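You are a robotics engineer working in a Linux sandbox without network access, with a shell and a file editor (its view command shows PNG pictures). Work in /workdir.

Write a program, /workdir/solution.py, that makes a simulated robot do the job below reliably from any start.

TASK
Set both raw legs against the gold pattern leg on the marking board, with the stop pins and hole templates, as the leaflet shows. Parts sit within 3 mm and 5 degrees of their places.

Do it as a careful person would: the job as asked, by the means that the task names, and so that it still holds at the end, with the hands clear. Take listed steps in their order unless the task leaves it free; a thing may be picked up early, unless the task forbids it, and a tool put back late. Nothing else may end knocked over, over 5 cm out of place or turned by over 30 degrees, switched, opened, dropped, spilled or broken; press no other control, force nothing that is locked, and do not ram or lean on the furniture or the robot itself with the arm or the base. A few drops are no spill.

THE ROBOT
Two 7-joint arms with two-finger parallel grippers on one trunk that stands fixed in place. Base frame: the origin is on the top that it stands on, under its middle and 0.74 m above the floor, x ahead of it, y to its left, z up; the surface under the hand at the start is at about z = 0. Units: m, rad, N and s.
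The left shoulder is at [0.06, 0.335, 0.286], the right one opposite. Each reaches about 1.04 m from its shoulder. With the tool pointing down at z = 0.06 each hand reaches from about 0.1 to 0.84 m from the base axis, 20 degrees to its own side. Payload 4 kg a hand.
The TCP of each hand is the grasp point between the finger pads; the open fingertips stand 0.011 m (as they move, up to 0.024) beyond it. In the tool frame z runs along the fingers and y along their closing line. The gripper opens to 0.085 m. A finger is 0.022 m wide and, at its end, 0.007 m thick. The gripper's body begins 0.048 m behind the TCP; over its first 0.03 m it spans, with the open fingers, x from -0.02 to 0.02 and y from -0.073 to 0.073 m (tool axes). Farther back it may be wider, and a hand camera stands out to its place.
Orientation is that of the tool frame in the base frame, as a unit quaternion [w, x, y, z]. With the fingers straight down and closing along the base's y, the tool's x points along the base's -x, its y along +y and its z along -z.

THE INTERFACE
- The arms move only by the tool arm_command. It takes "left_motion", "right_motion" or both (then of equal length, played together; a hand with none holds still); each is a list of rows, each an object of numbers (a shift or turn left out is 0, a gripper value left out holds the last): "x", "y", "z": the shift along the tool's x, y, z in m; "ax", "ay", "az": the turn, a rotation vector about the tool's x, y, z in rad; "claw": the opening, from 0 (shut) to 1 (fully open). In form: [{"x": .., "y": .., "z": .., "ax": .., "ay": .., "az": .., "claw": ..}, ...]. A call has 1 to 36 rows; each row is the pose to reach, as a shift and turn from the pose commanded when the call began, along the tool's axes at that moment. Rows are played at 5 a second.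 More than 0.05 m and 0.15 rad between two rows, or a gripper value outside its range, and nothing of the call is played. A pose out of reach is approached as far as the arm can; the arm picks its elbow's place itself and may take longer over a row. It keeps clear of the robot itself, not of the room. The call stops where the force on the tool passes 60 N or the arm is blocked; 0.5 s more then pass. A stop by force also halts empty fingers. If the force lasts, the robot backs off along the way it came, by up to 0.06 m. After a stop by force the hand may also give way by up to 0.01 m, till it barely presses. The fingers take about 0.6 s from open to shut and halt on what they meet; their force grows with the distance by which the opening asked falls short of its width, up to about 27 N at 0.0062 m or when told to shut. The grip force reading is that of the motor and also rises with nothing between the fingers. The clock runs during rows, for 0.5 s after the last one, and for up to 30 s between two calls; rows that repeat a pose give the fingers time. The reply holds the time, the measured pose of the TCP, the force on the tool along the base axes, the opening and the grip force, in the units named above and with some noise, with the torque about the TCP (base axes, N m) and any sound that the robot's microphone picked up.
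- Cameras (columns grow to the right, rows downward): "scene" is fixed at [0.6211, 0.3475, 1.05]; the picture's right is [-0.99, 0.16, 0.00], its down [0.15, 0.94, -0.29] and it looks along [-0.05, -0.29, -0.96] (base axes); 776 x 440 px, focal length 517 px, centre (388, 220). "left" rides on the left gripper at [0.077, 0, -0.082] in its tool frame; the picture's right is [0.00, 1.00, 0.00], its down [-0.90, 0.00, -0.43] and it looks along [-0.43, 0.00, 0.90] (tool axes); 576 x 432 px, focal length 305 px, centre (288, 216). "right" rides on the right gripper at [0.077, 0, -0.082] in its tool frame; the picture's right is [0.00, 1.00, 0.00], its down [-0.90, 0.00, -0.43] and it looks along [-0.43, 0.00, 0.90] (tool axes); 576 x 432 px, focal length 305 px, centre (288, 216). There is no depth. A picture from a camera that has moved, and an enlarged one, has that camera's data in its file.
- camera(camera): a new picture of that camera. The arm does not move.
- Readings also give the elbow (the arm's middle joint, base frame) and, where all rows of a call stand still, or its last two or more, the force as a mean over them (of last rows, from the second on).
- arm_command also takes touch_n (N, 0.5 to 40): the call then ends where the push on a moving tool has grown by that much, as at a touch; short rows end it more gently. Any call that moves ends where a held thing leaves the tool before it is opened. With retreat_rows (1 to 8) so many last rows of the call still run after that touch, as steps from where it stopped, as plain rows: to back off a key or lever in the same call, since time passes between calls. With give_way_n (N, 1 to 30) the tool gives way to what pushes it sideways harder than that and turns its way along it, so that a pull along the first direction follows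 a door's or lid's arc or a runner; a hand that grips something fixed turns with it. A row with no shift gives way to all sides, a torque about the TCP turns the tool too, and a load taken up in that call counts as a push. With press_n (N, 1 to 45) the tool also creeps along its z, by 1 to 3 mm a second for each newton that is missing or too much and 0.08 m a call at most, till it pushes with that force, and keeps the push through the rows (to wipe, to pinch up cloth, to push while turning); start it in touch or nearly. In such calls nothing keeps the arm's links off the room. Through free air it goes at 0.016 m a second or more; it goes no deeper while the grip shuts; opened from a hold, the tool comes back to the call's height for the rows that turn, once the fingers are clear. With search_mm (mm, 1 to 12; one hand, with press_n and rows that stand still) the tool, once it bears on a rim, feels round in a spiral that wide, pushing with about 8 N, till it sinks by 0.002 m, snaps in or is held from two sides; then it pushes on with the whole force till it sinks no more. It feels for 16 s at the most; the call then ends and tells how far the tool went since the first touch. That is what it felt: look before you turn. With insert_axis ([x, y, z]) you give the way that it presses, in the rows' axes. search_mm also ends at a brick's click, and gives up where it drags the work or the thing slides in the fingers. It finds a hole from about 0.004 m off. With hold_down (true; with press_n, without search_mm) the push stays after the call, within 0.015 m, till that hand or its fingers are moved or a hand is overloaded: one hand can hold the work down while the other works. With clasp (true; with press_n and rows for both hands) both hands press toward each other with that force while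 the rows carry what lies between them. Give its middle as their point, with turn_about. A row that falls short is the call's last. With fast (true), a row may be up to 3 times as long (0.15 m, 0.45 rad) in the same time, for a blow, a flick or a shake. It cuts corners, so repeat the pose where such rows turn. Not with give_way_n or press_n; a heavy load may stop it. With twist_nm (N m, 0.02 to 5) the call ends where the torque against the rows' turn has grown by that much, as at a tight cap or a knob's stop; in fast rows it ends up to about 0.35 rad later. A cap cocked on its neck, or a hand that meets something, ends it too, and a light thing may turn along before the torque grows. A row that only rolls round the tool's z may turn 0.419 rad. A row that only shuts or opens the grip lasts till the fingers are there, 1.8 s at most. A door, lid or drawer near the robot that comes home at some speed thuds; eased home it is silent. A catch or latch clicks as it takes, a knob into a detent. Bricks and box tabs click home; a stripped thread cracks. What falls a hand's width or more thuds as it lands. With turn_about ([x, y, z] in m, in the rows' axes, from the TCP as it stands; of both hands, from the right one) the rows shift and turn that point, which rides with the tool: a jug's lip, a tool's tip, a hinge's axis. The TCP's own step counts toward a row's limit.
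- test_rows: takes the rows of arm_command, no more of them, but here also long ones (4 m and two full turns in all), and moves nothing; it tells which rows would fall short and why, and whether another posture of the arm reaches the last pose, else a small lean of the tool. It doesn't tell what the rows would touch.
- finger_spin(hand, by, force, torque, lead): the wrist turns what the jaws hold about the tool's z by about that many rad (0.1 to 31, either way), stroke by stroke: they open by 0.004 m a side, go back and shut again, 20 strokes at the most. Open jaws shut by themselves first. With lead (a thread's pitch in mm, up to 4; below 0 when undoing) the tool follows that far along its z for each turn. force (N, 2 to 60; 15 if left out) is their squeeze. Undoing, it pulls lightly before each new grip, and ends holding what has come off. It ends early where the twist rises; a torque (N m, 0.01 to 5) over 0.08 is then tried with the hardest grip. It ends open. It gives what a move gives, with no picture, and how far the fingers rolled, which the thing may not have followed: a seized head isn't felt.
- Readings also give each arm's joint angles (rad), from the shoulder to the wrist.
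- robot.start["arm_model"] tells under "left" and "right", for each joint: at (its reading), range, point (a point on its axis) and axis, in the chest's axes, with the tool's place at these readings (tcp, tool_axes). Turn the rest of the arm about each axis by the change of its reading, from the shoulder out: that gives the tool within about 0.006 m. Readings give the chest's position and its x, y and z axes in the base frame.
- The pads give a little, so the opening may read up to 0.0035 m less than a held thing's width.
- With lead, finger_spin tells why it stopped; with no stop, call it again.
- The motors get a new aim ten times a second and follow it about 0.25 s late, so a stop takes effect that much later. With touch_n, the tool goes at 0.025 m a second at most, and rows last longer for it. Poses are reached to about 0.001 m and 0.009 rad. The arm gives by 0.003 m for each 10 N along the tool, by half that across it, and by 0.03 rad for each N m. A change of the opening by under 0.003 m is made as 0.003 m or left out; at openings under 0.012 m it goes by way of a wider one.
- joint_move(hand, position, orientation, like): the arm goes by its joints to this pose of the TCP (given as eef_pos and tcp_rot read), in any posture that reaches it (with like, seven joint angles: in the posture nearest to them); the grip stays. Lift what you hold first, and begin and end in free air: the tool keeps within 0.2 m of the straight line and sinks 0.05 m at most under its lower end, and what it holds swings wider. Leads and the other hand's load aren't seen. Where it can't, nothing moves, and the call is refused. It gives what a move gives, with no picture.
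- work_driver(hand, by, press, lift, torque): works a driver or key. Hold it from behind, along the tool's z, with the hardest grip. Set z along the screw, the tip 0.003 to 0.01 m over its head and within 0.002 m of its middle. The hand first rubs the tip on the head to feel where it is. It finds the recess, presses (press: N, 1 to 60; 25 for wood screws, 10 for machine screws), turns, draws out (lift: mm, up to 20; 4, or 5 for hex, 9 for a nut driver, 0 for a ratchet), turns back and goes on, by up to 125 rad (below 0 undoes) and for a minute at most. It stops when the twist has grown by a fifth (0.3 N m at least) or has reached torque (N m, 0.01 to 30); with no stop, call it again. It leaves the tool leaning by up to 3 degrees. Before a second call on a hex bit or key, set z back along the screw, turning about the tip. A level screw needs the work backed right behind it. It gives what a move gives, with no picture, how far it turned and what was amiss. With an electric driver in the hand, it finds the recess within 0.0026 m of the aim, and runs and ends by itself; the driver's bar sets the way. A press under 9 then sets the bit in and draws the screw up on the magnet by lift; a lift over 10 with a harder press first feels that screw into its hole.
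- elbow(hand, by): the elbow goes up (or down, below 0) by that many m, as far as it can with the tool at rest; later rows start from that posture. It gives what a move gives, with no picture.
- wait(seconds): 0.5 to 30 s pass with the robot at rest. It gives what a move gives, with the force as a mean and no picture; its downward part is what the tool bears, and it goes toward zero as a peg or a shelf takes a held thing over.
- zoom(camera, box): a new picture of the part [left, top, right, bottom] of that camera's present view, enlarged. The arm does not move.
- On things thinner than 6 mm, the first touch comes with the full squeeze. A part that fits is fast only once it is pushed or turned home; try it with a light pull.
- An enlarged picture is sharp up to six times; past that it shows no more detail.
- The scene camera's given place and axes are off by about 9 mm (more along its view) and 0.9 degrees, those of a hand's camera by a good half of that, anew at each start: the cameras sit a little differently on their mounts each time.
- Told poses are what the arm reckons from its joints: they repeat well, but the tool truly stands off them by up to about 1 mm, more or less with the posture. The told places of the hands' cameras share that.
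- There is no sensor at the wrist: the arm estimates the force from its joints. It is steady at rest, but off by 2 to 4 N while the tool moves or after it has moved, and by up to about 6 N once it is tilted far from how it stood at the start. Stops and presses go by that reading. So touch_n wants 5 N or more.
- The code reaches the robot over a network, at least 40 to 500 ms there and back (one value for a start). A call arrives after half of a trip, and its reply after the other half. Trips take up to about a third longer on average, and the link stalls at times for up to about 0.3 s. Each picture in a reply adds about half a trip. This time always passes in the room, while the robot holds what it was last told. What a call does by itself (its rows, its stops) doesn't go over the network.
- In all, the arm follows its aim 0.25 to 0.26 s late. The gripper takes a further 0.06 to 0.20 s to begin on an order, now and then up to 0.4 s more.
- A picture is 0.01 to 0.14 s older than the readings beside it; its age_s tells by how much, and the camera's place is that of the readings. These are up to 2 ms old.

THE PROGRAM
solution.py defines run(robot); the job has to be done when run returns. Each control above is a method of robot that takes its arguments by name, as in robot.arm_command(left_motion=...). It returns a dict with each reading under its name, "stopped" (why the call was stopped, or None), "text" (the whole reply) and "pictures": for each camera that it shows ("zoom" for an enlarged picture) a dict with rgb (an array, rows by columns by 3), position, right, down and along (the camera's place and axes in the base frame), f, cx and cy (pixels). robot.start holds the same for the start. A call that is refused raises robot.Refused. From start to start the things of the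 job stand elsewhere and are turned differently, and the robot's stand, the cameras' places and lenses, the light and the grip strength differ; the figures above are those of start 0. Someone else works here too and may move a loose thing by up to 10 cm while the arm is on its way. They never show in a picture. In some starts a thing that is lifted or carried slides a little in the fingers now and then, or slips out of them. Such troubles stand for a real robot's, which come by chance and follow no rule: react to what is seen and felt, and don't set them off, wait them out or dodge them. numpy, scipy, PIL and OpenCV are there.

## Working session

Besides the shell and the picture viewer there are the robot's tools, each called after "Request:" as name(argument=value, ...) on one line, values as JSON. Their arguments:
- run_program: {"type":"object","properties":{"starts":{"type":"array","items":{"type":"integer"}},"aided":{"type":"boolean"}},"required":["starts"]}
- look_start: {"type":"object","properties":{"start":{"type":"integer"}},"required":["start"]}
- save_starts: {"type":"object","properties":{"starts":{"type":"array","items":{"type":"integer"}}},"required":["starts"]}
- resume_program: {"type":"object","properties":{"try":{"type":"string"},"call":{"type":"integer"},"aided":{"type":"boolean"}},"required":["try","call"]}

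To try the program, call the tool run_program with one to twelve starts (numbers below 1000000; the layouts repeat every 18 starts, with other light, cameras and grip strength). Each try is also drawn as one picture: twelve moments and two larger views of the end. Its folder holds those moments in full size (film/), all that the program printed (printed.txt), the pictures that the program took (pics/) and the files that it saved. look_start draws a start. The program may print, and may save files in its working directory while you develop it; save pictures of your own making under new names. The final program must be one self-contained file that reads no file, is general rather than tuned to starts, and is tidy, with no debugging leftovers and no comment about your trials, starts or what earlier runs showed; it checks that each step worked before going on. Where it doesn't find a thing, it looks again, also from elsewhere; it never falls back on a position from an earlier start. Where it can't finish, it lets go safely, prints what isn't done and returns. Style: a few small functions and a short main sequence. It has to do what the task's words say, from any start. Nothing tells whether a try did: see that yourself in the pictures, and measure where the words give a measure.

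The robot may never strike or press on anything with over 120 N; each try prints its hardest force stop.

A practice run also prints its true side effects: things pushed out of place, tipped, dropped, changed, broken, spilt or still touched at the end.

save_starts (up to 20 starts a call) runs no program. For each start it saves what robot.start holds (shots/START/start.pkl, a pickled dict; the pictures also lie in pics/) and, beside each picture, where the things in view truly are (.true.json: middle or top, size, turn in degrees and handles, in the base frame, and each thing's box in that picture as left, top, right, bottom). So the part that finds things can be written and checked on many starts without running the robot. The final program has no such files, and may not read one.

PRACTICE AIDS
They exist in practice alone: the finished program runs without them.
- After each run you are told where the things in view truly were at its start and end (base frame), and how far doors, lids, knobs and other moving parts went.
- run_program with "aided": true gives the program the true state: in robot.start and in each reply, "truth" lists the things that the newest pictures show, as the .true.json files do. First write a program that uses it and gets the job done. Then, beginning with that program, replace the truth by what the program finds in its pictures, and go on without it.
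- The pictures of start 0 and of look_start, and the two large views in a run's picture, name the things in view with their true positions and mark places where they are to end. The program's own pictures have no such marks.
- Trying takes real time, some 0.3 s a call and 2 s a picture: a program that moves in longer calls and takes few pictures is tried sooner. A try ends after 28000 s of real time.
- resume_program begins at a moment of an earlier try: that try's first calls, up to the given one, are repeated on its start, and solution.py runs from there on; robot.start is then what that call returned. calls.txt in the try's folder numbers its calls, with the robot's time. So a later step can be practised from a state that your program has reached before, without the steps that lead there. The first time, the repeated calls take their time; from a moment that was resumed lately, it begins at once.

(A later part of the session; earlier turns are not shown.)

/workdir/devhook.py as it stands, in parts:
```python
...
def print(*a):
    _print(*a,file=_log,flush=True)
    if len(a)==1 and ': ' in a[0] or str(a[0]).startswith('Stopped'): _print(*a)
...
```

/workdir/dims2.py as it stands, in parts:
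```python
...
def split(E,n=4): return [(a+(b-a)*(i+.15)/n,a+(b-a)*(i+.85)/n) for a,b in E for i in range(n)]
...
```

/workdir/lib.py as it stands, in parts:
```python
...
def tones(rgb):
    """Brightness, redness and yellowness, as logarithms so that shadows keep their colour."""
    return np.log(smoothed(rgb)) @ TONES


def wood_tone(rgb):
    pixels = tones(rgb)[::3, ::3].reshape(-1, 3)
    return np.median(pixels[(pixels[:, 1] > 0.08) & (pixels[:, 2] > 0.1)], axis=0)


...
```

Request:
run_program(starts=[126,127,128,129,130,131,132,133,134,135,136,137])

```text
start 126: the program ran to its end; ended at 931 s after 496 calls; force stops 0; side effects: none; picture: runs/035_start126/film.png
truly, at the start (base frame, m): gold pattern leg middle [0.347, -0.12, 0.089], turned 76.0 degrees; raw leg middle [0.805, -0.06, 0.089], turned 178.0 degrees; stop pin middle [0.444, 0.151, 0.028], turned -88.0 degrees; hole template middle [0.368, 0.289, 0.011], turned 71.0 degrees; raw leg middle [0.965, -0.093, 0.089], turned -127.0 degrees; stop pin middle [0.332, 0.189, 0.028], turned 48.0 degrees; hole template middle [0.204, 0.074, 0.011], turned -106.0 degrees; leaflet middle [0.589, -0.311, 0.133], turned 178.0 degrees; pin block middle [0.32, 0.07, 0.011], turned 180.0 degrees
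truly, at the end (base frame, m): gold pattern leg middle [0.51, 0.05, 0.105], turned 90.0 degrees; raw leg middle [0.607, 0.05, 0.105], turned 0.0 degrees; stop pin middle [0.635, -0.007, 0.03], turned -80.0 degrees; hole template middle [0.558, 0.087, 0.033], turned 89.0 degrees; raw leg middle [0.51, -0.047, 0.105], turned 180.0 degrees; stop pin middle [0.567, -0.075, 0.03], turned 60.0 degrees; hole template middle [0.473, 0.002, 0.033], turned 0.0 degrees

start 127: the program ran to its end; ended at 864 s after 493 calls; force stops 0; side effects: none; picture: runs/035_start127/film.png
truly, at the start (base frame, m): gold pattern leg middle [0.392, -0.224, 0.089], turned 179.0 degrees; raw leg middle [0.274, 0.261, 0.089], turned 173.0 degrees; stop pin middle [0.109, -0.084, 0.028], turned -47.0 degrees; hole template middle [0.286, -0.369, 0.011], turned 123.0 degrees; raw leg middle [0.427, 0.309, 0.089], turned 174.0 degrees; stop pin middle [0.121, -0.234, 0.028], turned 68.0 degrees; hole template middle [0.436, -0.322, 0.011], turned -48.0 degrees; leaflet middle [0.613, 0.134, 0.133], turned -84.0 degrees; pin block middle [0.28, -0.23, 0.011], turned -90.0 degrees
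truly, at the end (base frame, m): gold pattern leg middle [0.3, -0.04, 0.105], turned -180.0 degrees; raw leg middle [0.3, 0.057, 0.105], turned 90.0 degrees; stop pin middle [0.357, 0.085, 0.03], turned -14.0 degrees; hole template middle [0.264, 0.008, 0.033], turned 179.0 degrees; raw leg middle [0.397, -0.04, 0.105], turned -90.0 degrees; stop pin middle [0.425, 0.017, 0.03], turned 71.0 degrees; hole template middle [0.348, -0.076, 0.033], turned 90.0 degrees

start 128: the program ran to its end; ended at 1204 s after 599 calls; force stops 0; side effects: none; picture: runs/035_start128/film.png
truly, at the start (base frame, m): gold pattern leg middle [0.425, -0.398, 0.089], turned -138.0 degrees; raw leg middle [0.415, -0.005, 0.089], turned -145.0 degrees; stop pin middle [0.18, -0.426, 0.028], turned -127.0 degrees; raw leg middle [0.265, 0.247, 0.089], turned 74.0 degrees; stop pin middle [0.369, -0.53, 0.028], turned 33.0 degrees; hole template middle [0.416, -0.516, 0.011], turned 36.0 degrees; leaflet middle [0.609, -0.179, 0.133], turned -89.0 degrees; pin block middle [0.23, -0.43, 0.011], turned -90.0 degrees
truly, at the end (base frame, m): gold pattern leg middle [0.25, -0.241, 0.105], turned -180.0 degrees; raw leg middle [0.25, -0.144, 0.105], turned 90.0 degrees; stop pin middle [0.375, -0.184, 0.03], turned -135.0 degrees; hole template middle [0.298, -0.277, 0.033], turned 89.0 degrees; raw leg middle [0.346, -0.24, 0.105], turned -90.0 degrees; stop pin middle [0.307, -0.115, 0.03], turned 38.0 degrees; hole template middle [0.214, -0.193, 0.033], turned 179.0 degrees

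start 129: the program ran to its end; ended at 65 s after 26 calls; force stops 0; side effects: none; picture: runs/035_start129/film.png
truly, at the start (base frame, m): gold pattern leg middle [0.411, -0.384, 0.089], turned -86.0 degrees; raw leg middle [0.199, 0.149, 0.089], turned 107.0 degrees; stop pin middle [0.194, -0.216, 0.028], turned -51.0 degrees; hole template middle [0.177, -0.359, 0.011], turned 99.0 degrees; stop pin middle [0.258, -0.432, 0.028], turned -59.0 degrees; hole template middle [0.273, -0.494, 0.011], turned 52.0 degrees; leaflet middle [0.61, -0.088, 0.133], turned -103.0 degrees; pin block middle [0.28, -0.33, 0.011], turned -90.0 degrees
truly, at the end (base frame, m): gold pattern leg middle [0.411, -0.384, 0.089], turned -86.0 degrees; raw leg middle [0.199, 0.149, 0.089], turned 107.0 degrees; stop pin middle [0.194, -0.216, 0.028], turned -51.0 degrees; hole template middle [0.177, -0.359, 0.011], turned 99.0 degrees; raw leg middle [0.385, 0.37, 0.089], turned 24.0 degrees; stop pin middle [0.258, -0.432, 0.028], turned -59.0 degrees; hole template middle [0.273, -0.494, 0.011], turned 52.0 degrees
Stopped: the marking board is not to be seen. Not done: gold pattern leg, left raw leg, far raw leg, left stop pin, far stop pin, near hole template, right hole template

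start 130: the program ran to its end; ended at 1082 s after 587 calls; force stops 0; side effects: none; picture: runs/035_start130/film.png
truly, at the start (base frame, m): gold pattern leg middle [0.438, -0.398, 0.089], turned -65.0 degrees; raw leg middle [0.351, 0.07, 0.089], turned -108.0 degrees; stop pin middle [0.347, -0.342, 0.028], turned 120.0 degrees; hole template middle [0.138, -0.455, 0.011], turned -76.0 degrees; raw leg middle [0.493, 0.194, 0.089], turned -88.0 degrees; stop pin middle [0.219, -0.359, 0.028], turned 149.0 degrees; hole template middle [0.47, -0.534, 0.011], turned -41.0 degrees; leaflet middle [0.652, -0.138, 0.133], turned -94.0 degrees; pin block middle [0.28, -0.38, 0.011], turned -90.0 degrees
truly, at the end (base frame, m): gold pattern leg middle [0.3, -0.191, 0.105], turned -180.0 degrees; raw leg middle [0.299, -0.094, 0.105], turned 91.0 degrees; hole template middle [0.348, -0.227, 0.033], turned 90.0 degrees; raw leg middle [0.397, -0.191, 0.105], turned -90.0 degrees; hole template middle [0.263, -0.142, 0.033], turned -180.0 degrees

start 131: the program ran to its end; ended at 758 s after 485 calls; force stops 0; side effects: none; picture: runs/035_start131/film.png
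truly, at the start (base frame, m): gold pattern leg middle [0.278, -0.124, 0.089], turned -22.0 degrees; raw leg middle [0.76, 0.017, 0.089], turned -84.0 degrees; stop pin middle [0.468, 0.156, 0.028], turned -106.0 degrees; hole template middle [0.118, -0.045, 0.011], turned -76.0 degrees; raw leg middle [0.887, -0.171, 0.089], turned -132.0 degrees; stop pin middle [0.331, 0.188, 0.028], turned 89.0 degrees; hole template middle [0.146, 0.072, 0.011], turned 147.0 degrees; leaflet middle [0.563, -0.319, 0.133], turned -176.0 degrees; pin block middle [0.27, 0.02, 0.011], turned 180.0 degrees
truly, at the end (base frame, m): gold pattern leg middle [0.46, 0.0, 0.105], turned 90.0 degrees; raw leg middle [0.557, 0.0, 0.105], turned 0.0 degrees; stop pin middle [0.585, -0.057, 0.03], turned -104.0 degrees; hole template middle [0.423, -0.048, 0.033], turned 0.0 degrees; raw leg middle [0.46, -0.097, 0.105], turned 180.0 degrees; stop pin middle [0.517, -0.125, 0.03], turned 86.0 degrees; hole template middle [0.508, 0.036, 0.033], turned 90.0 degrees
Trying again: the raw leg slipped out of the fingers

start 132: the program ran to its end; ended at 1616 s after 826 calls; force stops 0; side effects: none; picture: runs/035_start132/film.png
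truly, at the start (base frame, m): gold pattern leg middle [0.432, -0.35, 0.089], turned -18.0 degrees; raw leg middle [0.177, 0.06, 0.089], turned 14.0 degrees; stop pin middle [0.245, -0.439, 0.028], turned 159.0 degrees; hole template middle [0.191, -0.445, 0.011], turned 170.0 degrees; raw leg middle [0.391, 0.143, 0.089], turned 38.0 degrees; stop pin middle [0.324, -0.441, 0.036], turned -97.0 degrees; hole template middle [0.374, -0.56, 0.011], turned 110.0 degrees; leaflet middle [0.608, -0.146, 0.133], turned -90.0 degrees; pin block middle [0.327, -0.416, 0.011], turned -97.0 degrees
truly, at the end (base frame, m): gold pattern leg middle [0.25, -0.191, 0.105], turned -180.0 degrees; raw leg middle [0.347, -0.191, 0.105], turned -90.0 degrees; stop pin middle [0.375, -0.133, 0.03], turned 141.0 degrees; hole template middle [0.299, -0.227, 0.033], turned 90.0 degrees; raw leg middle [0.249, -0.094, 0.105], turned 90.0 degrees; stop pin middle [0.307, -0.065, 0.03], turned -124.0 degrees; hole template middle [0.214, -0.142, 0.033], turned 180.0 degrees
Trying again: the raw leg slipped out of the fingers
Trying again: the raw leg slipped out of the fingers
Trying again: the raw leg slipped out of the fingers
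Trying again: the hole template slipped out of the fingers

start 133: the program ran to its end; ended at 917 s after 510 calls; force stops 0; side effects: none; picture: runs/035_start133/film.png
truly, at the start (base frame, m): gold pattern leg middle [0.434, -0.224, 0.089], turned 14.0 degrees; raw leg middle [0.397, 0.175, 0.089], turned -163.0 degrees; stop pin middle [0.25, -0.189, 0.028], turned 111.0 degrees; hole template middle [0.139, -0.434, 0.011], turned 23.0 degrees; raw leg middle [0.4, 0.337, 0.089], turned 89.0 degrees; stop pin middle [0.154, -0.279, 0.028], turned -127.0 degrees; hole template middle [0.304, -0.445, 0.011], turned -24.0 degrees; leaflet middle [0.609, -0.033, 0.133], turned -90.0 degrees; pin block middle [0.23, -0.28, 0.011], turned -90.0 degrees
truly, at the end (base frame, m): gold pattern leg middle [0.25, -0.09, 0.105], turned -180.0 degrees; raw leg middle [0.25, 0.006, 0.105], turned 90.0 degrees; stop pin middle [0.307, 0.035, 0.03], turned 103.0 degrees; hole template middle [0.298, -0.126, 0.033], turned 90.0 degrees; raw leg middle [0.346, -0.091, 0.105], turned -90.0 degrees; stop pin middle [0.375, -0.033, 0.03], turned -120.0 degrees; hole template middle [0.213, -0.042, 0.033], turned 180.0 degrees

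start 134: the program ran to its end; ended at 942 s after 458 calls; force stops 0; side effects: none; picture: runs/035_start134/film.png
truly, at the start (base frame, m): gold pattern leg middle [0.5, -0.335, 0.089], turned -104.0 degrees; raw leg middle [0.35, 0.182, 0.089], turned -41.0 degrees; stop pin middle [0.345, -0.201, 0.028], turned 133.0 degrees; hole template middle [0.307, -0.408, 0.011], turned 52.0 degrees; raw leg middle [0.458, 0.403, 0.089], turned -23.0 degrees; stop pin middle [0.373, -0.245, 0.028], turned 178.0 degrees; hole template middle [0.354, -0.299, 0.011], turned 58.0 degrees; leaflet middle [0.635, -0.028, 0.133], turned -94.0 degrees; pin block middle [0.28, -0.28, 0.011], turned -90.0 degrees
truly, at the end (base frame, m): gold pattern leg middle [0.3, -0.09, 0.105], turned 180.0 degrees; raw leg middle [0.3, 0.006, 0.105], turned 90.0 degrees; stop pin middle [0.357, 0.035, 0.03], turned 139.0 degrees; hole template middle [0.265, -0.042, 0.033], turned -180.0 degrees; raw leg middle [0.397, -0.091, 0.105], turned -90.0 degrees; stop pin middle [0.425, -0.033, 0.03], turned 178.0 degrees; hole template middle [0.348, -0.127, 0.033], turned 90.0 degrees
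Trying again: the hole template is not where it was

start 135: the program ran to its end; ended at 961 s after 559 calls; force stops 0; side effects: none; picture: runs/035_start135/film.png
truly, at the start (base frame, m): gold pattern leg middle [0.445, -0.246, 0.089], turned 171.0 degrees; raw leg middle [0.303, 0.221, 0.089], turned -94.0 degrees; stop pin middle [0.166, -0.187, 0.028], turned -57.0 degrees; hole template middle [0.286, -0.358, 0.011], turned -62.0 degrees; raw leg middle [0.498, 0.332, 0.089], turned -64.0 degrees; stop pin middle [0.278, -0.314, 0.008], turned -11.0 degrees; hole template middle [0.486, -0.363, 0.011], turned 28.0 degrees; leaflet middle [0.652, 0.006, 0.133], turned -86.0 degrees; pin block middle [0.308, -0.227, 0.011], turned -98.0 degrees
truly, at the end (base frame, m): gold pattern leg middle [0.3, -0.041, 0.105], turned -180.0 degrees; raw leg middle [0.299, 0.055, 0.105], turned 90.0 degrees; stop pin middle [0.357, 0.085, 0.03], turned -43.0 degrees; hole template middle [0.348, -0.077, 0.033], turned 89.0 degrees; raw leg middle [0.397, -0.04, 0.105], turned -90.0 degrees; stop pin middle [0.425, 0.017, 0.03], turned -86.0 degrees; hole template middle [0.264, 0.008, 0.033], turned -179.0 degrees

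start 136: the program ran to its end; ended at 715 s after 461 calls; force stops 0; side effects: none; picture: runs/035_start136/film.png
truly, at the start (base frame, m): gold pattern leg middle [0.461, -0.115, 0.089], turned -141.0 degrees; raw leg middle [0.447, 0.359, 0.089], turned 76.0 degrees; stop pin middle [0.231, -0.095, 0.028], turned -113.0 degrees; hole template middle [0.397, -0.242, 0.011], turned -83.0 degrees; raw leg middle [0.188, 0.417, 0.089], turned 130.0 degrees; stop pin middle [0.091, -0.171, 0.028], turned -142.0 degrees; hole template middle [0.326, -0.301, 0.011], turned 179.0 degrees; leaflet middle [0.648, 0.151, 0.133], turned -89.0 degrees; pin block middle [0.28, -0.13, 0.011], turned -90.0 degrees
truly, at the end (base frame, m): gold pattern leg middle [0.3, 0.06, 0.105], turned 180.0 degrees; raw leg middle [0.299, 0.157, 0.105], turned 90.0 degrees; stop pin middle [0.357, 0.185, 0.03], turned -76.0 degrees; hole template middle [0.263, 0.109, 0.033], turned 179.0 degrees; raw leg middle [0.396, 0.06, 0.105], turned -90.0 degrees; stop pin middle [0.425, 0.117, 0.03], turned -151.0 degrees; hole template middle [0.348, 0.024, 0.033], turned 90.0 degrees

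start 137: the program ran to its end; ended at 1173 s after 598 calls; force stops 0; side effects: none; picture: runs/035_start137/film.png
truly, at the start (base frame, m): gold pattern leg middle [0.414, -0.449, 0.089], turned 141.0 degrees; raw leg middle [0.295, -0.035, 0.089], turned -95.0 degrees; stop pin middle [0.291, -0.437, 0.028], turned 93.0 degrees; hole template middle [0.053, -0.487, 0.011], turned 114.0 degrees; raw leg middle [0.303, 0.248, 0.089], turned 94.0 degrees; stop pin middle [0.144, -0.362, 0.028], turned 101.0 degrees; hole template middle [0.434, -0.567, 0.011], turned 81.0 degrees; leaflet middle [0.548, -0.131, 0.133], turned -91.0 degrees; pin block middle [0.23, -0.48, 0.011], turned -90.0 degrees
truly, at the end (base frame, m): gold pattern leg middle [0.25, -0.291, 0.105], turned 180.0 degrees; raw leg middle [0.249, -0.194, 0.105], turned 90.0 degrees; stop pin middle [0.306, -0.165, 0.03], turned 62.0 degrees; hole template middle [0.298, -0.328, 0.033], turned 90.0 degrees; raw leg middle [0.347, -0.291, 0.105], turned -90.0 degrees; stop pin middle [0.375, -0.233, 0.03], turned 117.0 degrees; hole template middle [0.214, -0.243, 0.033], turned 179.0 degrees
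Trying again: the raw leg is not where it was
```

```bash
cd /workdir; ls runs/035_start129 runs/035_start129/pics; cat runs/035_start129/calls.txt; ls runs/035_start130/pics | tail -8
```

```text
runs/035_start129:
calls.txt
film
film.png
pics
printed.txt
solution.py

runs/035_start129/pics:
000_left.json
000_left.png
000_right.json
000_right.png
000_scene.json
000_scene.png
011_left.json
011_left.png
013_left.json
013_left.png
016_left.json
016_left.png
021_left.json
021_left.png
1 1.9 s joint_move
2 11.8 s joint_move
3 14.6 s joint_move
4 24.5 s joint_move
5 27.1 s joint_move
6 29.9 s joint_move
7 31.4 s joint_move
8 31.6 s camera
9 33.3 s joint_move
10 33.5 s camera
11 36.3 s joint_move
12 36.5 s camera
13 38.5 s joint_move
14 40.1 s joint_move
15 41.6 s joint_move
16 41.8 s camera
17 44.2 s joint_move
18 46.9 s joint_move
19 49.1 s joint_move
20 52.2 s joint_move
21 55.5 s joint_move
22 58.0 s joint_move
23 59.6 s joint_move
24 61.5 s joint_move
25 63.2 s joint_move
26 65.0 s joint_move
634_zoom.json
634_zoom.png
635_zoom.json
635_zoom.png
636_zoom.json
636_zoom.png
637_zoom.json
637_zoom.png
```

View /workdir/runs/035_start129/film.png

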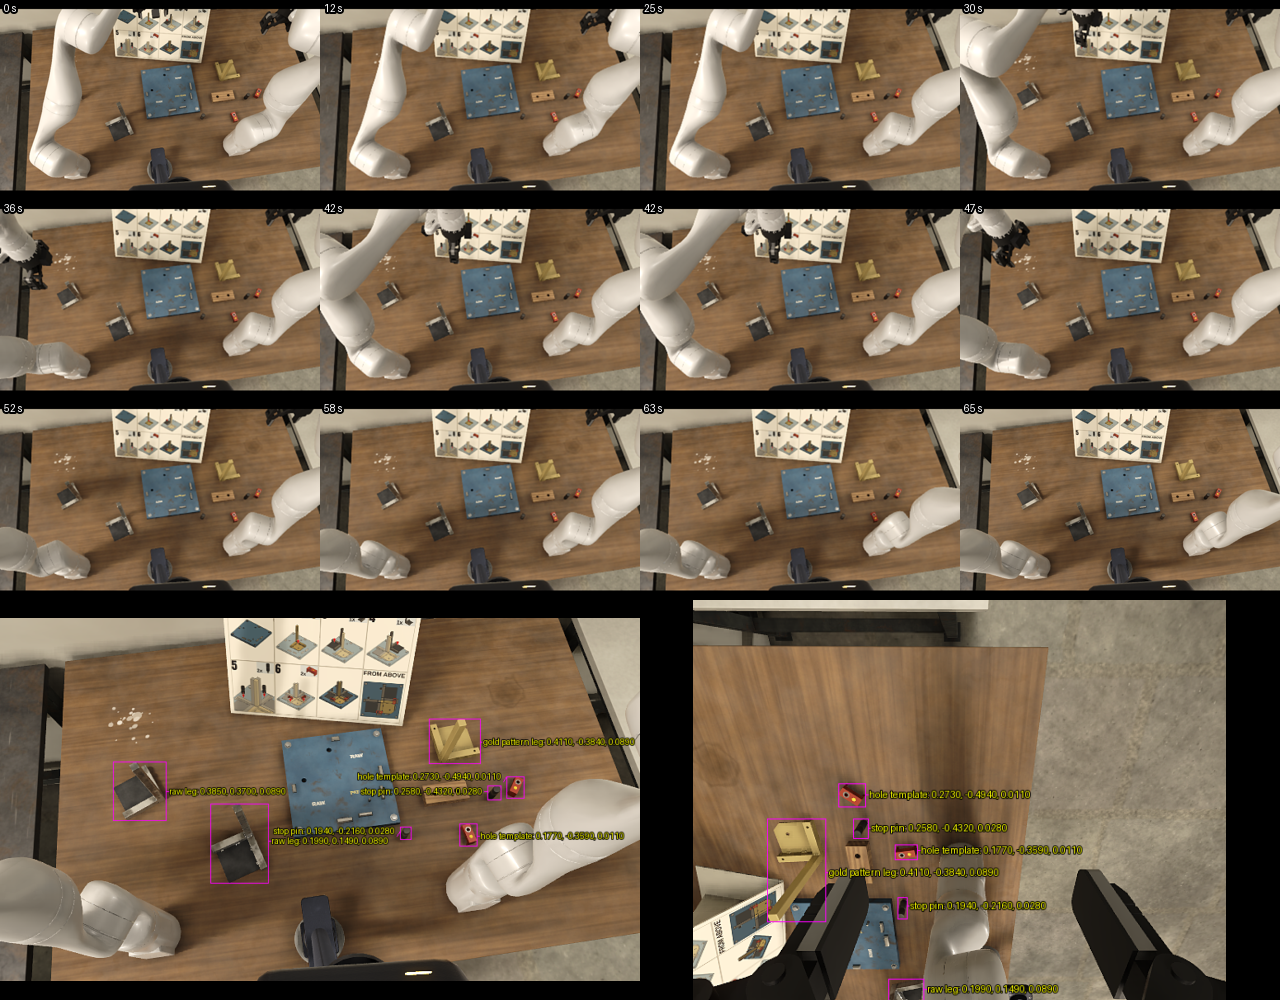

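```bash
cd /workdir; cat src/40_vision.py
```

```text
# ---------------------------------------------------------------- seeing

TONES = np.float32([[1 / 3, 1, 0], [1 / 3, -1, 1], [1 / 3, 0, -1]])


def smoothed(rgb):
    return cv2.GaussianBlur(rgb.astype(np.float32), (0, 0), 0.8) + 10


def tones(rgb):
    """Brightness, redness and yellowness, as logarithms so that shadows keep their colour."""
    return np.log(smoothed(rgb)) @ TONES


def wood_tone(rgb):
    pixels = tones(rgb)[::3, ::3].reshape(-1, 3)
    return np.median(pixels[(pixels[:, 1] > 0.08) & (pixels[:, 2] > 0.1)], axis=0)


def sample(image, pixels):
    flat = pixels.reshape(len(pixels), -1, 2).astype(np.float32)
    return cv2.remap(image, flat, None, cv2.INTER_LINEAR).reshape(pixels.shape[:-1] + image.shape[2:])


class View:
    """A picture from a hand camera, with what is known to be in the way of things in it."""

    def __init__(self, picture, mount, wood, hand):
        axes = np.transpose([picture["right"], picture["down"], picture["along"]])
        self.told = pose(picture["position"], turn_of(axes))
        self.pose = self.told @ mount
        self.focal, self.centre = picture["f"], np.array([picture["cx"], picture["cy"]]) - 0.5
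        self.size = np.array(picture["rgb"].shape[1::-1])
        self.shades, self.image = smoothed(picture["rgb"]), tones(picture["rgb"]) - np.float32(wood)
        self.image[..., 0] -= np.median(self.image[..., 0])
        self.hand = hand

    @property
    def eye(self):
        return self.pose[:3, 3]

    def pixels(self, points):
        seen = (points - self.eye) @ self.pose[:3, :3]
        return seen[..., :2] / np.maximum(seen[..., 2:], 0.01) * self.focal + self.centre

    def scale(self, point):
        """Pixels to a metre at that point."""
        return self.focal / norm(point - self.eye)

    def shows(self, points, things):
        """Whether each point is in the picture and hidden by neither the hand nor the things."""
        pixels = self.pixels(points)
        shown = ((pixels > 3) & (pixels < self.size - 4)).all(1)
        for thing in [self.hand] + things:
            back = inv(thing.pose)
            shown[shown] = ~thing.kind.shape.hides(apply(back, points[shown]), apply(back, self.eye)[0])
        return shown

    def outline(self, thing, things):
        """The edge bits of the thing that this picture should show."""
        bits = thing.kind.shape.outline(apply(inv(thing.pose), self.eye)[0])
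        return bits[self.shows(apply(thing.pose, thing.kind.shape.at[bits]), things)]

    def colour(self, name):
        """How well each pixel has that colour, from 0 to 1."""
        light, red, yellow = cv2.split(self.image)
        margins = {
            "blue": lambda: [(-red - 0.28) / 0.08, (-yellow - 0.25) / 0.08],
            "gold": lambda: [(yellow - red - 0.1) / 0.05, (-red - 0.01) / 0.05],
            "red": lambda: [(red - 0.8 * yellow - 0.12) / 0.12, (red + 0.04) / 0.12],
            "grey": lambda: [(-red - yellow - 0.17) / 0.1, (-yellow - 0.04) / 0.05, (red + 0.36) / 0.05],
            "dark": lambda: [(-light / 4 - red - yellow - 0.2) / 0.12, (red + 0.36) / 0.06, (0.25 - light) / 0.3],
            "pale": lambda: [(light - 0.1) / 0.2, (-red - 0.06) / 0.05, (red + 0.36) / 0.05],
            "wood": lambda: [(light - 0.06) / 0.15, (0.09 - abs(red)) / 0.04]}
        return np.min(margins[name](), axis=0).clip(0, 1)


EDGE_WEIGHTS = np.float32([1, 2, 2])
# How far a thing may be from where it is thought to be: three shifts and three turns.
RESTING = (0.01, 0.01, 1e-5, 1e-5, 1e-5, 0.2)
UNSURE = (0.01, 0.01, 0.008, 0.01, 0.01, 0.2)
FALLEN = (0.008, 0.008, 0.002, 0.12, 0.12, 0.2)
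ASKEW = (0.003, 0.003, 0.003, 0.05, 0.05, 0.05)
BOLTED = (0.003, 0.003, 0.002, 0.004, 0.004, 0.005)
HELD = (0.004, 0.002, 0.004, 0.015, 0.06, 0.03)
MOUNTED = (0.004, 0.004, 0.007, 0.01, 0.01, 0.01)
SCATTER = np.vstack([np.zeros(6), RANDOM.normal(size=(23, 6))])


def edge_profiles(view, ends, reach):
    """For bits between two pixel ends: their middles, normals, and the edge strength along each normal."""
    middle, along = ends.mean(0), ends[1] - ends[0]
    normal = unit(along[:, ::-1] * (-1, 1))
    offsets = np.arange(-reach - 1, reach + 2)
    line = middle[:, None] + np.linspace(-0.45, 0.45, 5)[:, None] * along[:, None]
    values = sample(view.shades, line[:, :, None] + offsets[:, None] * normal[:, None, None]).mean(1)
    values = values / (values.mean(1, keepdims=True) + 1) @ TONES
    return middle, normal, norm((values[:, 2:] - values[:, :-2]) * EDGE_WEIGHTS, axis=2)


def match_edges(view, thing, bits, within):
    """The likeliest edge for each bit within about that distance: its pixel, normal and weight."""
    shape, sigma = thing.kind.shape, max(within * view.scale(thing.middle), 1.2)
    ends = view.pixels(apply(thing.pose, shape.at[bits] + shape.half[bits] * [[[-1]], [[1]]]))
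    reach = int(2.5 * sigma) + 1
    middle, normal, strength = edge_profiles(view, ends, reach)
    before, here, after = strength[:, :-2], strength[:, 1:-1], strength[:, 2:]
    offsets = np.arange(1 - reach, reach) + 0.5 * (after - before) / np.maximum(2 * here - before - after, 1e-6)
    merit = ((here >= before) & (here > after)) * here**2 / (here**2 + 0.12**2) * np.exp(-0.5 * (offsets / sigma)**2)
    best = np.arange(len(bits)), (merit * here**0.3).argmax(1)
    length = np.minimum(norm(ends[1] - ends[0], axis=1) / view.scale(thing.middle) / (4 * MM), 1)
    return middle + normal * offsets[best][:, None].clip(-reach, reach), normal, merit[best], length


def fit(scene, spread, things, first, guess=0.0):
    """Fit the numbers x, each about 0 +- spread, so that the (view, thing) pairs of scene(x) match the pictures."""
    x, spread = np.zeros(len(spread)) + guess, np.asarray(spread)
    bits = [view.outline(thing, things) for view, thing in scene(x)]
    for within in np.geomspace(first, 0.3 * MM, 8) if any(map(len, bits)) else ():
        edges = [match_edges(*pair, shown, within) if len(shown) else None for pair, shown in zip(scene(x), bits)]

        def misses(x):
            return np.concatenate([
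                ((view.pixels(apply(thing.pose, thing.kind.shape.at[shown])) - edge[0]) * edge[1]).sum(1)
                / max(0.5 * within * view.scale(thing.middle), 0.7)
                for (view, thing), shown, edge in zip(scene(x), bits, edges) if edge])

        miss, trust = misses(x), np.concatenate([edge[2] * edge[3] for edge in edges if edge])
        slopes = np.transpose([misses(x + step) - miss for step in np.diag(spread) / 100]) * 100
        step = np.zeros(len(x))
        for _ in range(5):
            weighted = slopes.T * trust / (1 + (miss + slopes @ step)**2) / 4
            step = -np.linalg.solve(weighted @ slopes + np.eye(len(x)), weighted @ miss + x / spread)
        x = x + step * spread
    return x


def offset(views, group, things, spread, first, frame):
    """The motion that brings the group of things to where the pictures show it, spread along the frame's axes."""
    def motion(x):
        return frame @ pose(x[:3], x[3:]) @ inv(frame)

    def scene(x):
        shift = motion(x)
        return [(view, thing.moved(shift)) for view in views for thing in group]

    return motion(fit(scene, spread, things, first))


def refine(views, thing, things, spread, first=2 * MM):
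    return thing.moved(offset(views, [thing], things, spread, first, pose(thing.middle)))


def lower_parts(*things):
    points = np.vstack([thing.skin for thing in things])
    return points[points[:, 2] < points[:, 2].min() + 0.09]


def right_way_round(view, thing):
    """From -1 to 1: whether the thing's light end shows lighter than its dark end, on the side that faces the eye."""
    if not thing.kind.ends:
        return 0.0
    ends = np.array(thing.kind.ends[0 if apply(inv(thing.pose), view.eye)[0, 2] > 0.06 else -1]) * MM
    light, dark = sample(view.image, view.pixels(apply(thing.pose, ends)))[:, 0]
    return np.clip(light - dark, -1, 1)


def quality(view, thing, things, share=0.2):
    """How well the thing shows where it is thought to be, from 0 to 1; less with under that share of it in sight."""
    shape, bits = thing.kind.shape, view.outline(thing, things)
    if len(bits) < 10:
        return 0.0
    in_sight = len(bits) / len(shape.outline(apply(inv(thing.pose), view.eye)[0]))
    _, _, merit, length = match_edges(view, thing, bits, 0.5 * MM)
    owner = shape.owner[bits]
    pieces = [owner == k for k in range(len(shape.pieces)) if (owner == k).mean() > 0.12]
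    if not pieces:
        return 0.0
    weakest = min(np.average(merit[piece], weights=length[piece]) for piece in pieces)
    faces = apply(thing.pose, shape.inner[bits[owner >= 0]])
    colour = sample(view.colour(thing.kind.colour), view.pixels(faces)).mean()
    return np.average(merit, weights=length) * np.minimum([in_sight / share, colour / 0.4, 0.4 + 2 * weakest], 1).prod()


def best_fit(views, thing, things, spread, frame, share=0.2):
    """Of fits from many guesses around the thing's pose, the one that suits the last view best; and how well."""
    marks = {}
    for change in SCATTER * spread:
        guess = thing.moved(frame @ pose(change[:3], change[3:]) @ inv(frame))
        found = guess.moved(offset(views, [guess], things, spread, 4 * MM, frame))
        marks[found] = quality(views[-1], found, things, share)
    found = max(marks, key=lambda found: marks[found] - 12 * norm(found.skin - thing.skin, axis=1).mean())
    return found, marks[found]


def edge_maps(view, step):
    """Edge strength for eight directions, spread out by the step in pixels."""
    image = cv2.GaussianBlur(view.image * EDGE_WEIGHTS, (0, 0), max(step / 4, 0.3))
    dx, dy = (cv2.Sobel(image, -1, k, 1 - k) * max(step / 4, 1) / 4 for k in (1, 0))
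    strength = (dx * dx + dy * dy).sum(2)
    angle = np.arctan2(2 * (dx * dy).sum(2), (dx * dx - dy * dy).sum(2))
    strength = strength / (strength + 0.15**2)
    wide = np.ones((int(step) | 1,) * 2)
    maps = np.array([cv2.GaussianBlur(cv2.dilate(strength * np.exp(4 * np.cos(angle - k * np.pi / 4) - 4), wide),
                                      (0, 0), step / 3) for k in range(8)])
    return maps - 0.5 * np.array([cv2.blur(one, (int(8 * step),) * 2) for one in maps])


def search(view, kind, rests, spot, reach, things):
    """Poses near the spot, in any of those rests and yaws, that suit the picture best."""
    shape = kind.shape
    step = max(shape.radius / 25, reach / 12)
    grid = box(*[np.arange(-reach, reach + MM / 10, step)] * 2, [0])
    edges, colour = edge_maps(view, max(step * view.scale(spot), 1)), view.colour(kind.colour)
    firsts, seconds = {}, {}
    for rest in rests:
        yaws = 360 / (kind.turns if rest[2, 2] > 0.9 else 1)
        for yaw in np.arange(0, yaws, np.degrees(2 * step / shape.radius)):
            at = spin(z=yaw) @ rest
            balance, sight = apply(at, shape.balance)[0], view.eye - spot
            at = shifted(at, spot + sight * (balance - spot)[2] / sight[2] - balance)
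            bits = view.outline(Thing(kind, at), things)
            if len(bits) < 12:
                continue
            length = norm(shape.half[bits], axis=1).cumsum()
            bits = bits[np.searchsorted(length, np.linspace(0, length[-1], 90))]
            points = apply(at, shape.at[bits])
            along = view.pixels(apply(at, shape.at[bits] + shape.half[bits])) - view.pixels(points)
            way = (np.arctan2(along[:, 1], along[:, 0]) * 8 / np.pi + 4).round().astype(int) % 8
            u, v = view.pixels(points + grid[:, None]).round().clip(0, view.size - 1).astype(int).transpose(2, 0, 1)
            inner = sample(colour, view.pixels(apply(at, shape.inner[bits[::2]]) + grid[:, None]))
            score = edges[way, v, u].mean(1) + 0.3 * inner.mean(1)
            elsewhere = score - (norm(grid - grid[score.argmax()], axis=1) < 3 * step)
            for found, marks in [(firsts, score), (seconds, elsewhere)]:
                found[Thing(kind, shifted(at, grid[marks.argmax()]))] = marks.max()
    best = nlargest(5, firsts, firsts.get) + nlargest(3, seconds, seconds.get)
    turned = [thing.moved(pose(thing.middle) @ spin(z=180) @ pose(-thing.middle)) for thing in best[:3]]
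    return best + turned + [Thing(kind, thing.pose @ spin(z=180)) for thing in best[:3] if kind is TEMPLATE], step


def rough_fit(scene, spread, things):
    """Like fit, but by a search for each thing in its picture, which finds it from farther off."""
    def pixels_found(view, known):
        candidates, step = search(view, known.kind, known.kind.rests, known.middle, 0.04, things)
        found = max((refine([view], thing, things, UNSURE, step) for thing in candidates), default=known,
                    key=lambda thing: quality(view, thing, things) - difference(thing.pose, known.pose)[1])
        return view.pixels(found.skin)

    def misses(shares):
        expected = np.array([view.pixels(thing.skin) for view, thing in scene(shares * spread)])
        return np.r_[(expected - seen).ravel() / 10, shares]

    seen = np.array([pixels_found(*pair) for pair in scene(np.zeros(len(spread)))])
    return least_squares(misses, np.zeros(len(spread))).x * spread


def fit_mount(views, mount, board, things):
    """How the camera sits on its hand and where the board is, from pictures of the board."""
    def scene(x):
        for view in views:
            view.pose = view.told @ mount @ pose(x[:3], x[3:6])
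        return [(view, Thing(BOARD, board.pose @ pose((x[6], x[7], 0), (0, 0, x[8])))) for view in views]

    spread = (*MOUNTED, 0.01, 0.01, 0.02)
    guess = rough_fit(scene, spread, things) if np.allclose(mount, np.eye(4)) else 0.0
    x = fit(scene, spread, things, 6 * MM, guess)
    return mount @ pose(x[:3], x[3:6]), scene(x)[0][1].pose


def spots(view, kind, centre, things, floor):
    """Places around the centre, just over the floor, with a patch of the kind's colour and size."""
    cell = max(kind.shape.radius / 12, 3 * MM)
    axis = np.arange(-0.45, 0.45, cell)
    points = box(axis, axis, [min(kind.shape.middle[2], 0.015)]) + centre * (1, 1, 0)
    points[:, 2] += floor(points)
    colour = sample(view.colour(kind.colour), view.pixels(points).reshape(len(axis), -1, 2)).ravel()
    colour[colour > 0] *= view.shows(points[colour > 0], things)
    size = np.ptp(kind.shape.corners, axis=0)[:2].mean() / cell
    near, far = (cv2.GaussianBlur(colour.reshape(len(axis), -1), (0, 0), size * k) for k in (0.35, 1.0))
    score = near - 0.8 * far
    peaks = np.flatnonzero((score == cv2.dilate(score, np.ones((int(size) | 1,) * 2))) & (score > 0.1))
    return points[peaks[np.argsort(-score.ravel()[peaks])]]
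```

```bash
cd /workdir; python3 - <<'EOF'
import cv2,numpy as np
d='runs/035_start129/pics/'
ims=[cv2.imread(d+n+'.png') for n in ['000_left','000_right','011_left','013_left','016_left','021_left']]
cv2.imwrite('v/a.png',np.vstack([np.hstack(ims[:3]),np.hstack(ims[3:])]))
import lib
for s in ['left','right']:
    rgb=cv2.imread(d+'000_%s.png'%s)[...,::-1]
    print(s,lib.wood_tone(rgb))
EOF
```

```text
left [4.6558146  0.11224413 0.16970539]
right [4.5278106  0.23731208 0.33781028]
```

View /workdir/v/a.png

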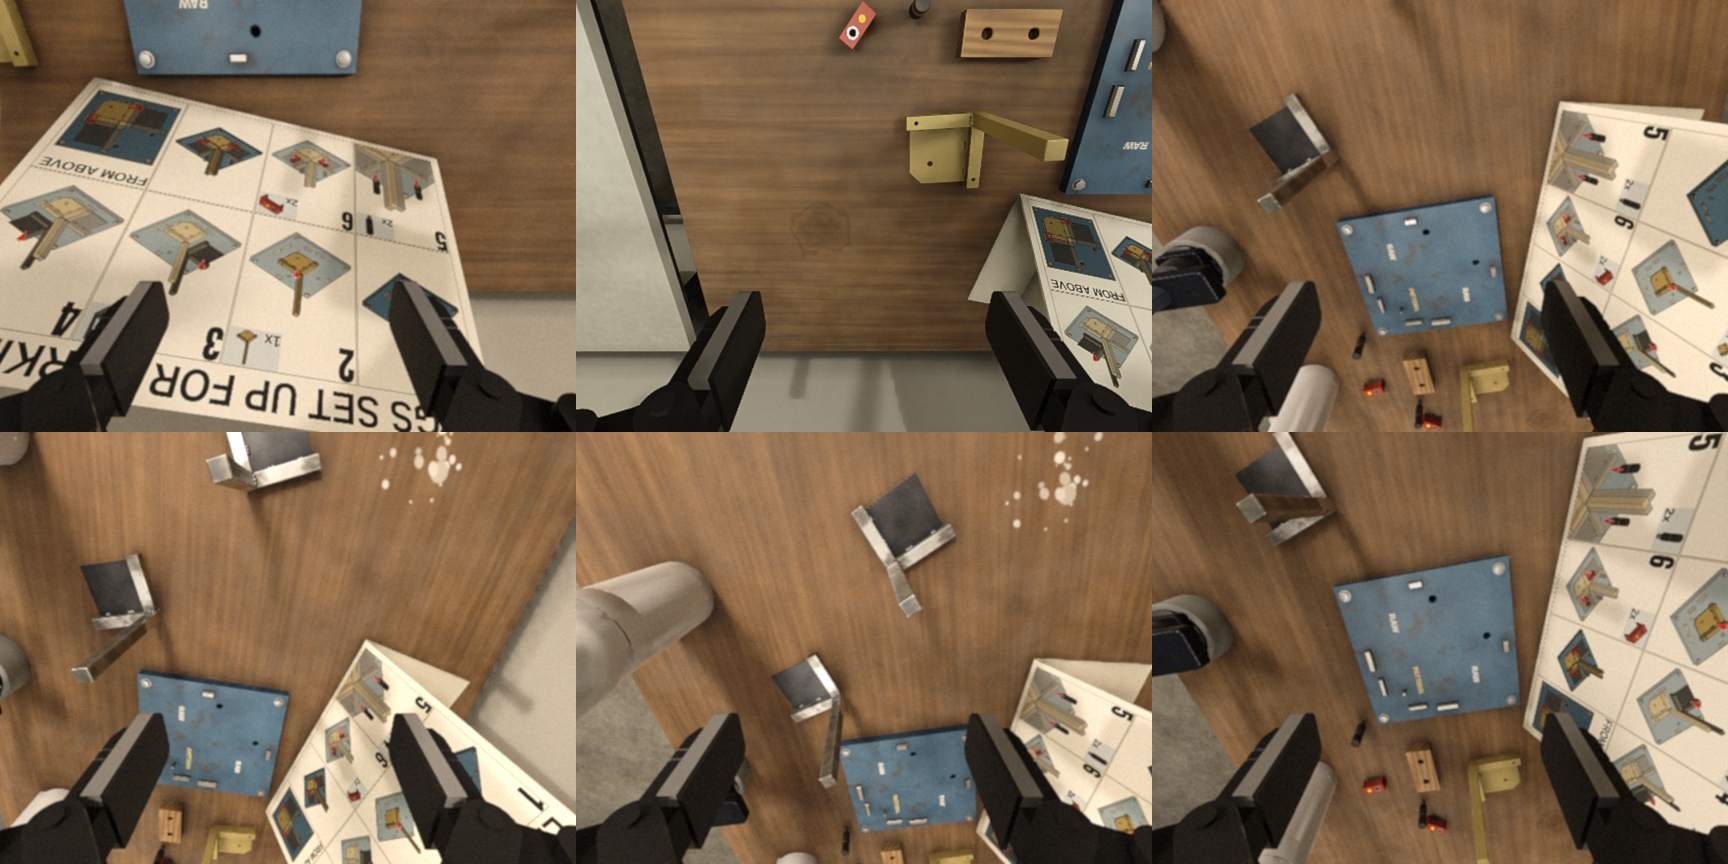

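```bash
cd /workdir; cat > wt.py <<'EOF'
import glob,cv2,numpy as np,os,collections
from lib import tones, wood_tone
def new(rgb,p=90,k=0.65):
    px=tones(rgb)[::3,::3].reshape(-1,3); w=px[:,1]+px[:,2]
    return np.median(px[w>k*np.percentile(w,p)],axis=0)
rows=[]; seen=set()
for d in sorted(glob.glob('runs/0*_start*/pics'))[::-1]:
    s=d.split('start')[1].split('/')[0]
    if s in seen: continue
    for side in ('left','right'):
        f=sorted(glob.glob(d+'/*_%s.png'%side))
        if len(f)<4 or '000_' not in f[0]: continue
        seen.add(s)
        rd=lambda n: cv2.imread(n)[...,::-1]
        later=[x for x in f[1:]][:60]
        ref=np.median([new(rd(x)) for x in later[:3]],axis=0)
        im=rd(f[0]); px=tones(im)[::3,::3].reshape(-1,3)
        share=(np.abs(px[:,1:]-ref[1:]).max(1)<0.08).mean()
        rows.append((d.split('/')[1],side,ref[1:],wood_tone(im)[1:]-ref[1:],new(im)[1:]-ref[1:],new(im,95,0.65)[1:]-ref[1:],share))
print(len(rows))
for k in (3,4,5):
    e=np.array([r[k] for r in rows]); print(k,e.mean(0).round(3),e.std(0).round(3),np.sort(np.abs(e).max(1))[-8:].round(3))
print('ref',np.percentile([r[2] for r in rows],[0,5,50,95,100],axis=0).round(2).tolist())
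print('share',np.sort([r[6] for r in rows])[:12].round(2))
for r in sorted(rows,key=lambda r:-max(np.abs(r[3]).max(),np.abs(r[4]).max()))[:14]: print(r[0],r[1],*[x.round(3) for x in r[2:]])
EOF
OMP_NUM_THREADS=1 python3 wt.py
```

```text
210
3 [0.001 0.001] [0.013 0.017] [0.026 0.027 0.027 0.027 0.032 0.033 0.042 0.182]
4 [0.004 0.007] [0.005 0.009] [0.022 0.023 0.023 0.023 0.025 0.026 0.032 0.035]
5 [0.004 0.007] [0.005 0.009] [0.023 0.023 0.023 0.024 0.026 0.027 0.032 0.036]
ref [[0.1, 0.16], [0.15, 0.2], [0.21, 0.27], [0.27, 0.34], [0.33, 0.36]]
share [0.18 0.18 0.2  0.23 0.24 0.25 0.25 0.25 0.26 0.26 0.27 0.27]
035_start129 left [0.281 0.352] [-0.169 -0.182] [-0.006 -0.006] [-0.005 -0.004] 0.271
029_start67 left [0.282 0.347] [-0.009 -0.042] [0.023 0.005] [0.023 0.005] 0.321
035_start136 left [0.209 0.224] [0.019 0.032] [0.021 0.035] [0.021 0.036] 0.33
032_start95 right [0.241 0.305] [-0.02  -0.033] [-0.007 -0.013] [-0.007 -0.013] 0.232
027_start28 left [0.236 0.271] [0.01  0.024] [0.015 0.032] [0.015 0.032] 0.396
027_start29 left [0.266 0.329] [-0.021 -0.027] [-0.009 -0.012] [-0.009 -0.012] 0.179
027_start29 right [0.289 0.343] [-0.013 -0.027] [-0.     0.001] [0.    0.001] 0.581
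029_start65 right [0.261 0.294] [-0.014 -0.027] [-0.001 -0.002] [-0.001 -0.002] 0.486
032_start95 left [0.254 0.311] [-0.014 -0.026] [-0.003 -0.007] [-0.003 -0.007] 0.487
018_start1 left [0.174 0.236] [0.011 0.024] [0.011 0.026] [0.011 0.026] 0.346
029_start57 right [0.204 0.213] [0.01  0.023] [0.011 0.025] [0.012 0.027] 0.451
035_start126 right [0.258 0.289] [-0.012 -0.025] [ 0.004 -0.005] [ 0.004 -0.005] 0.41
033_start105 left [0.178 0.215] [0.012 0.022] [0.013 0.023] [0.013 0.023] 0.45
030_start75 right [0.193 0.294] [0.008 0.021] [0.009 0.023] [0.01  0.024] 0.499
```

View /workdir/runs/035_start130/film.png

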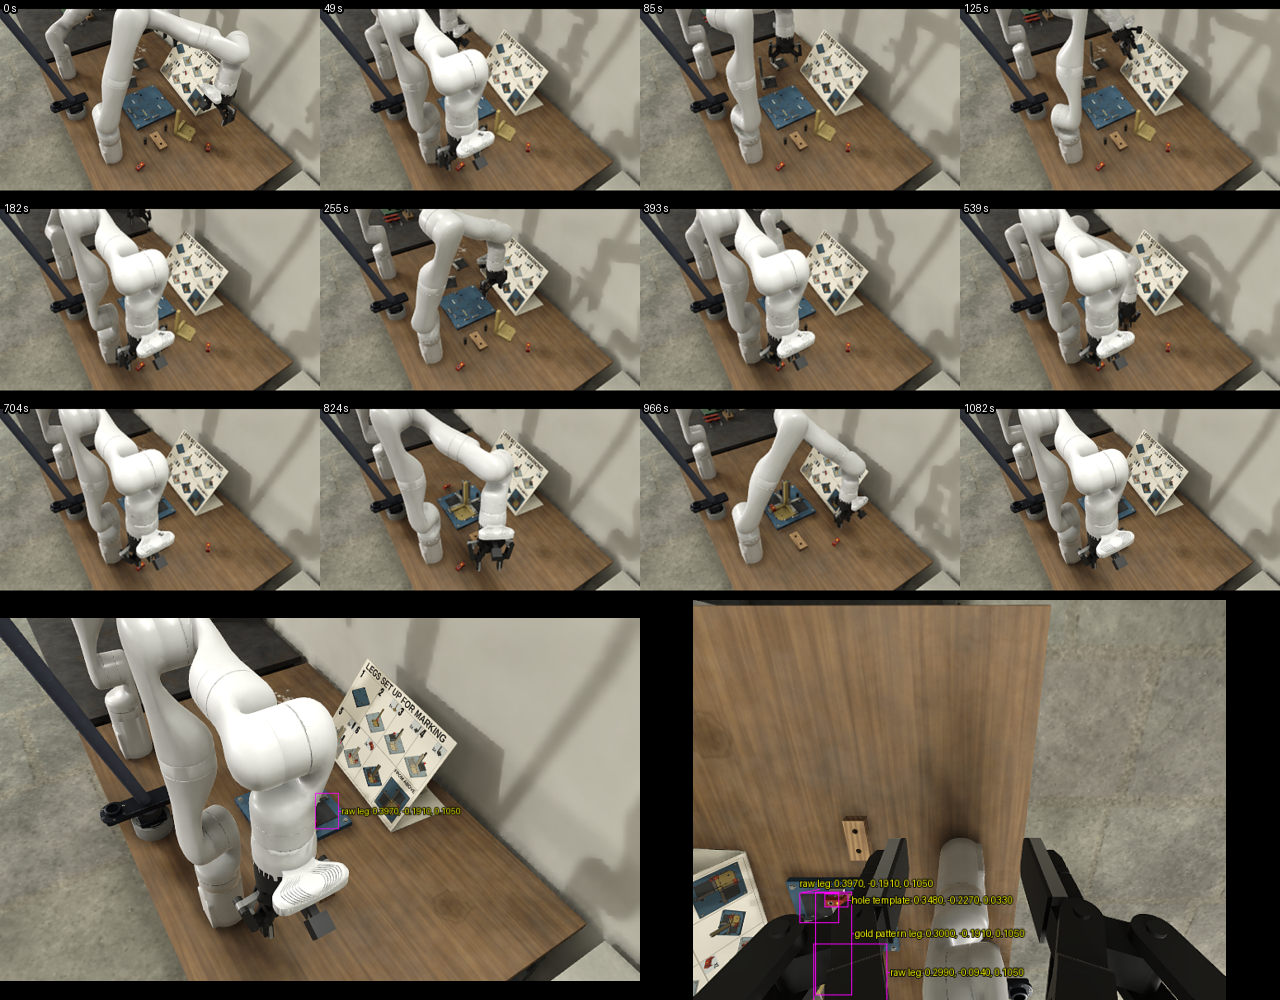

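```bash
cd /workdir; ls runs/035_start130/pics/*.png | tail -16; python3 - <<'EOF'
import cv2,numpy as np,glob
f=sorted(glob.glob('runs/035_start130/pics/*.png'))[-8:]
ims=[cv2.resize(cv2.imread(x),(480,360)) for x in f]
cv2.imwrite('v/a.png',np.vstack([np.hstack(ims[:4]),np.hstack(ims[4:])]))
EOF
cat ed.py
```

```text
runs/035_start130/pics/611_right.png
runs/035_start130/pics/612_zoom.png
runs/035_start130/pics/614_right.png
runs/035_start130/pics/615_zoom.png
runs/035_start130/pics/619_right.png
runs/035_start130/pics/620_zoom.png
runs/035_start130/pics/625_right.png
runs/035_start130/pics/626_zoom.png
runs/035_start130/pics/630_right.png
runs/035_start130/pics/631_zoom.png
runs/035_start130/pics/632_zoom.png
runs/035_start130/pics/633_zoom.png
runs/035_start130/pics/634_zoom.png
runs/035_start130/pics/635_zoom.png
runs/035_start130/pics/636_zoom.png
runs/035_start130/pics/637_zoom.png
import glob
def sub(a,b,n=1):
    hits=[f for f in sorted(glob.glob('/workdir/src/*.py')) if a in open(f).read()]
    assert len(hits)==1,(hits,a)
    s=open(hits[0]).read(); assert s.count(a)==n,(s.count(a),a); open(hits[0],'w').write(s.replace(a,b))
def cut(a,z,b):
    """replace from a up to (not including) z"""
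    hits=[f for f in sorted(glob.glob('/workdir/src/*.py')) if a in open(f).read()]
    assert len(hits)==1,(hits,a)
    s=open(hits[0]).read(); assert s.count(a)==1; i=s.index(a); j=s.index(z,i+1) if z else len(s); open(hits[0],'w').write(s[:i]+b+s[j:])
```

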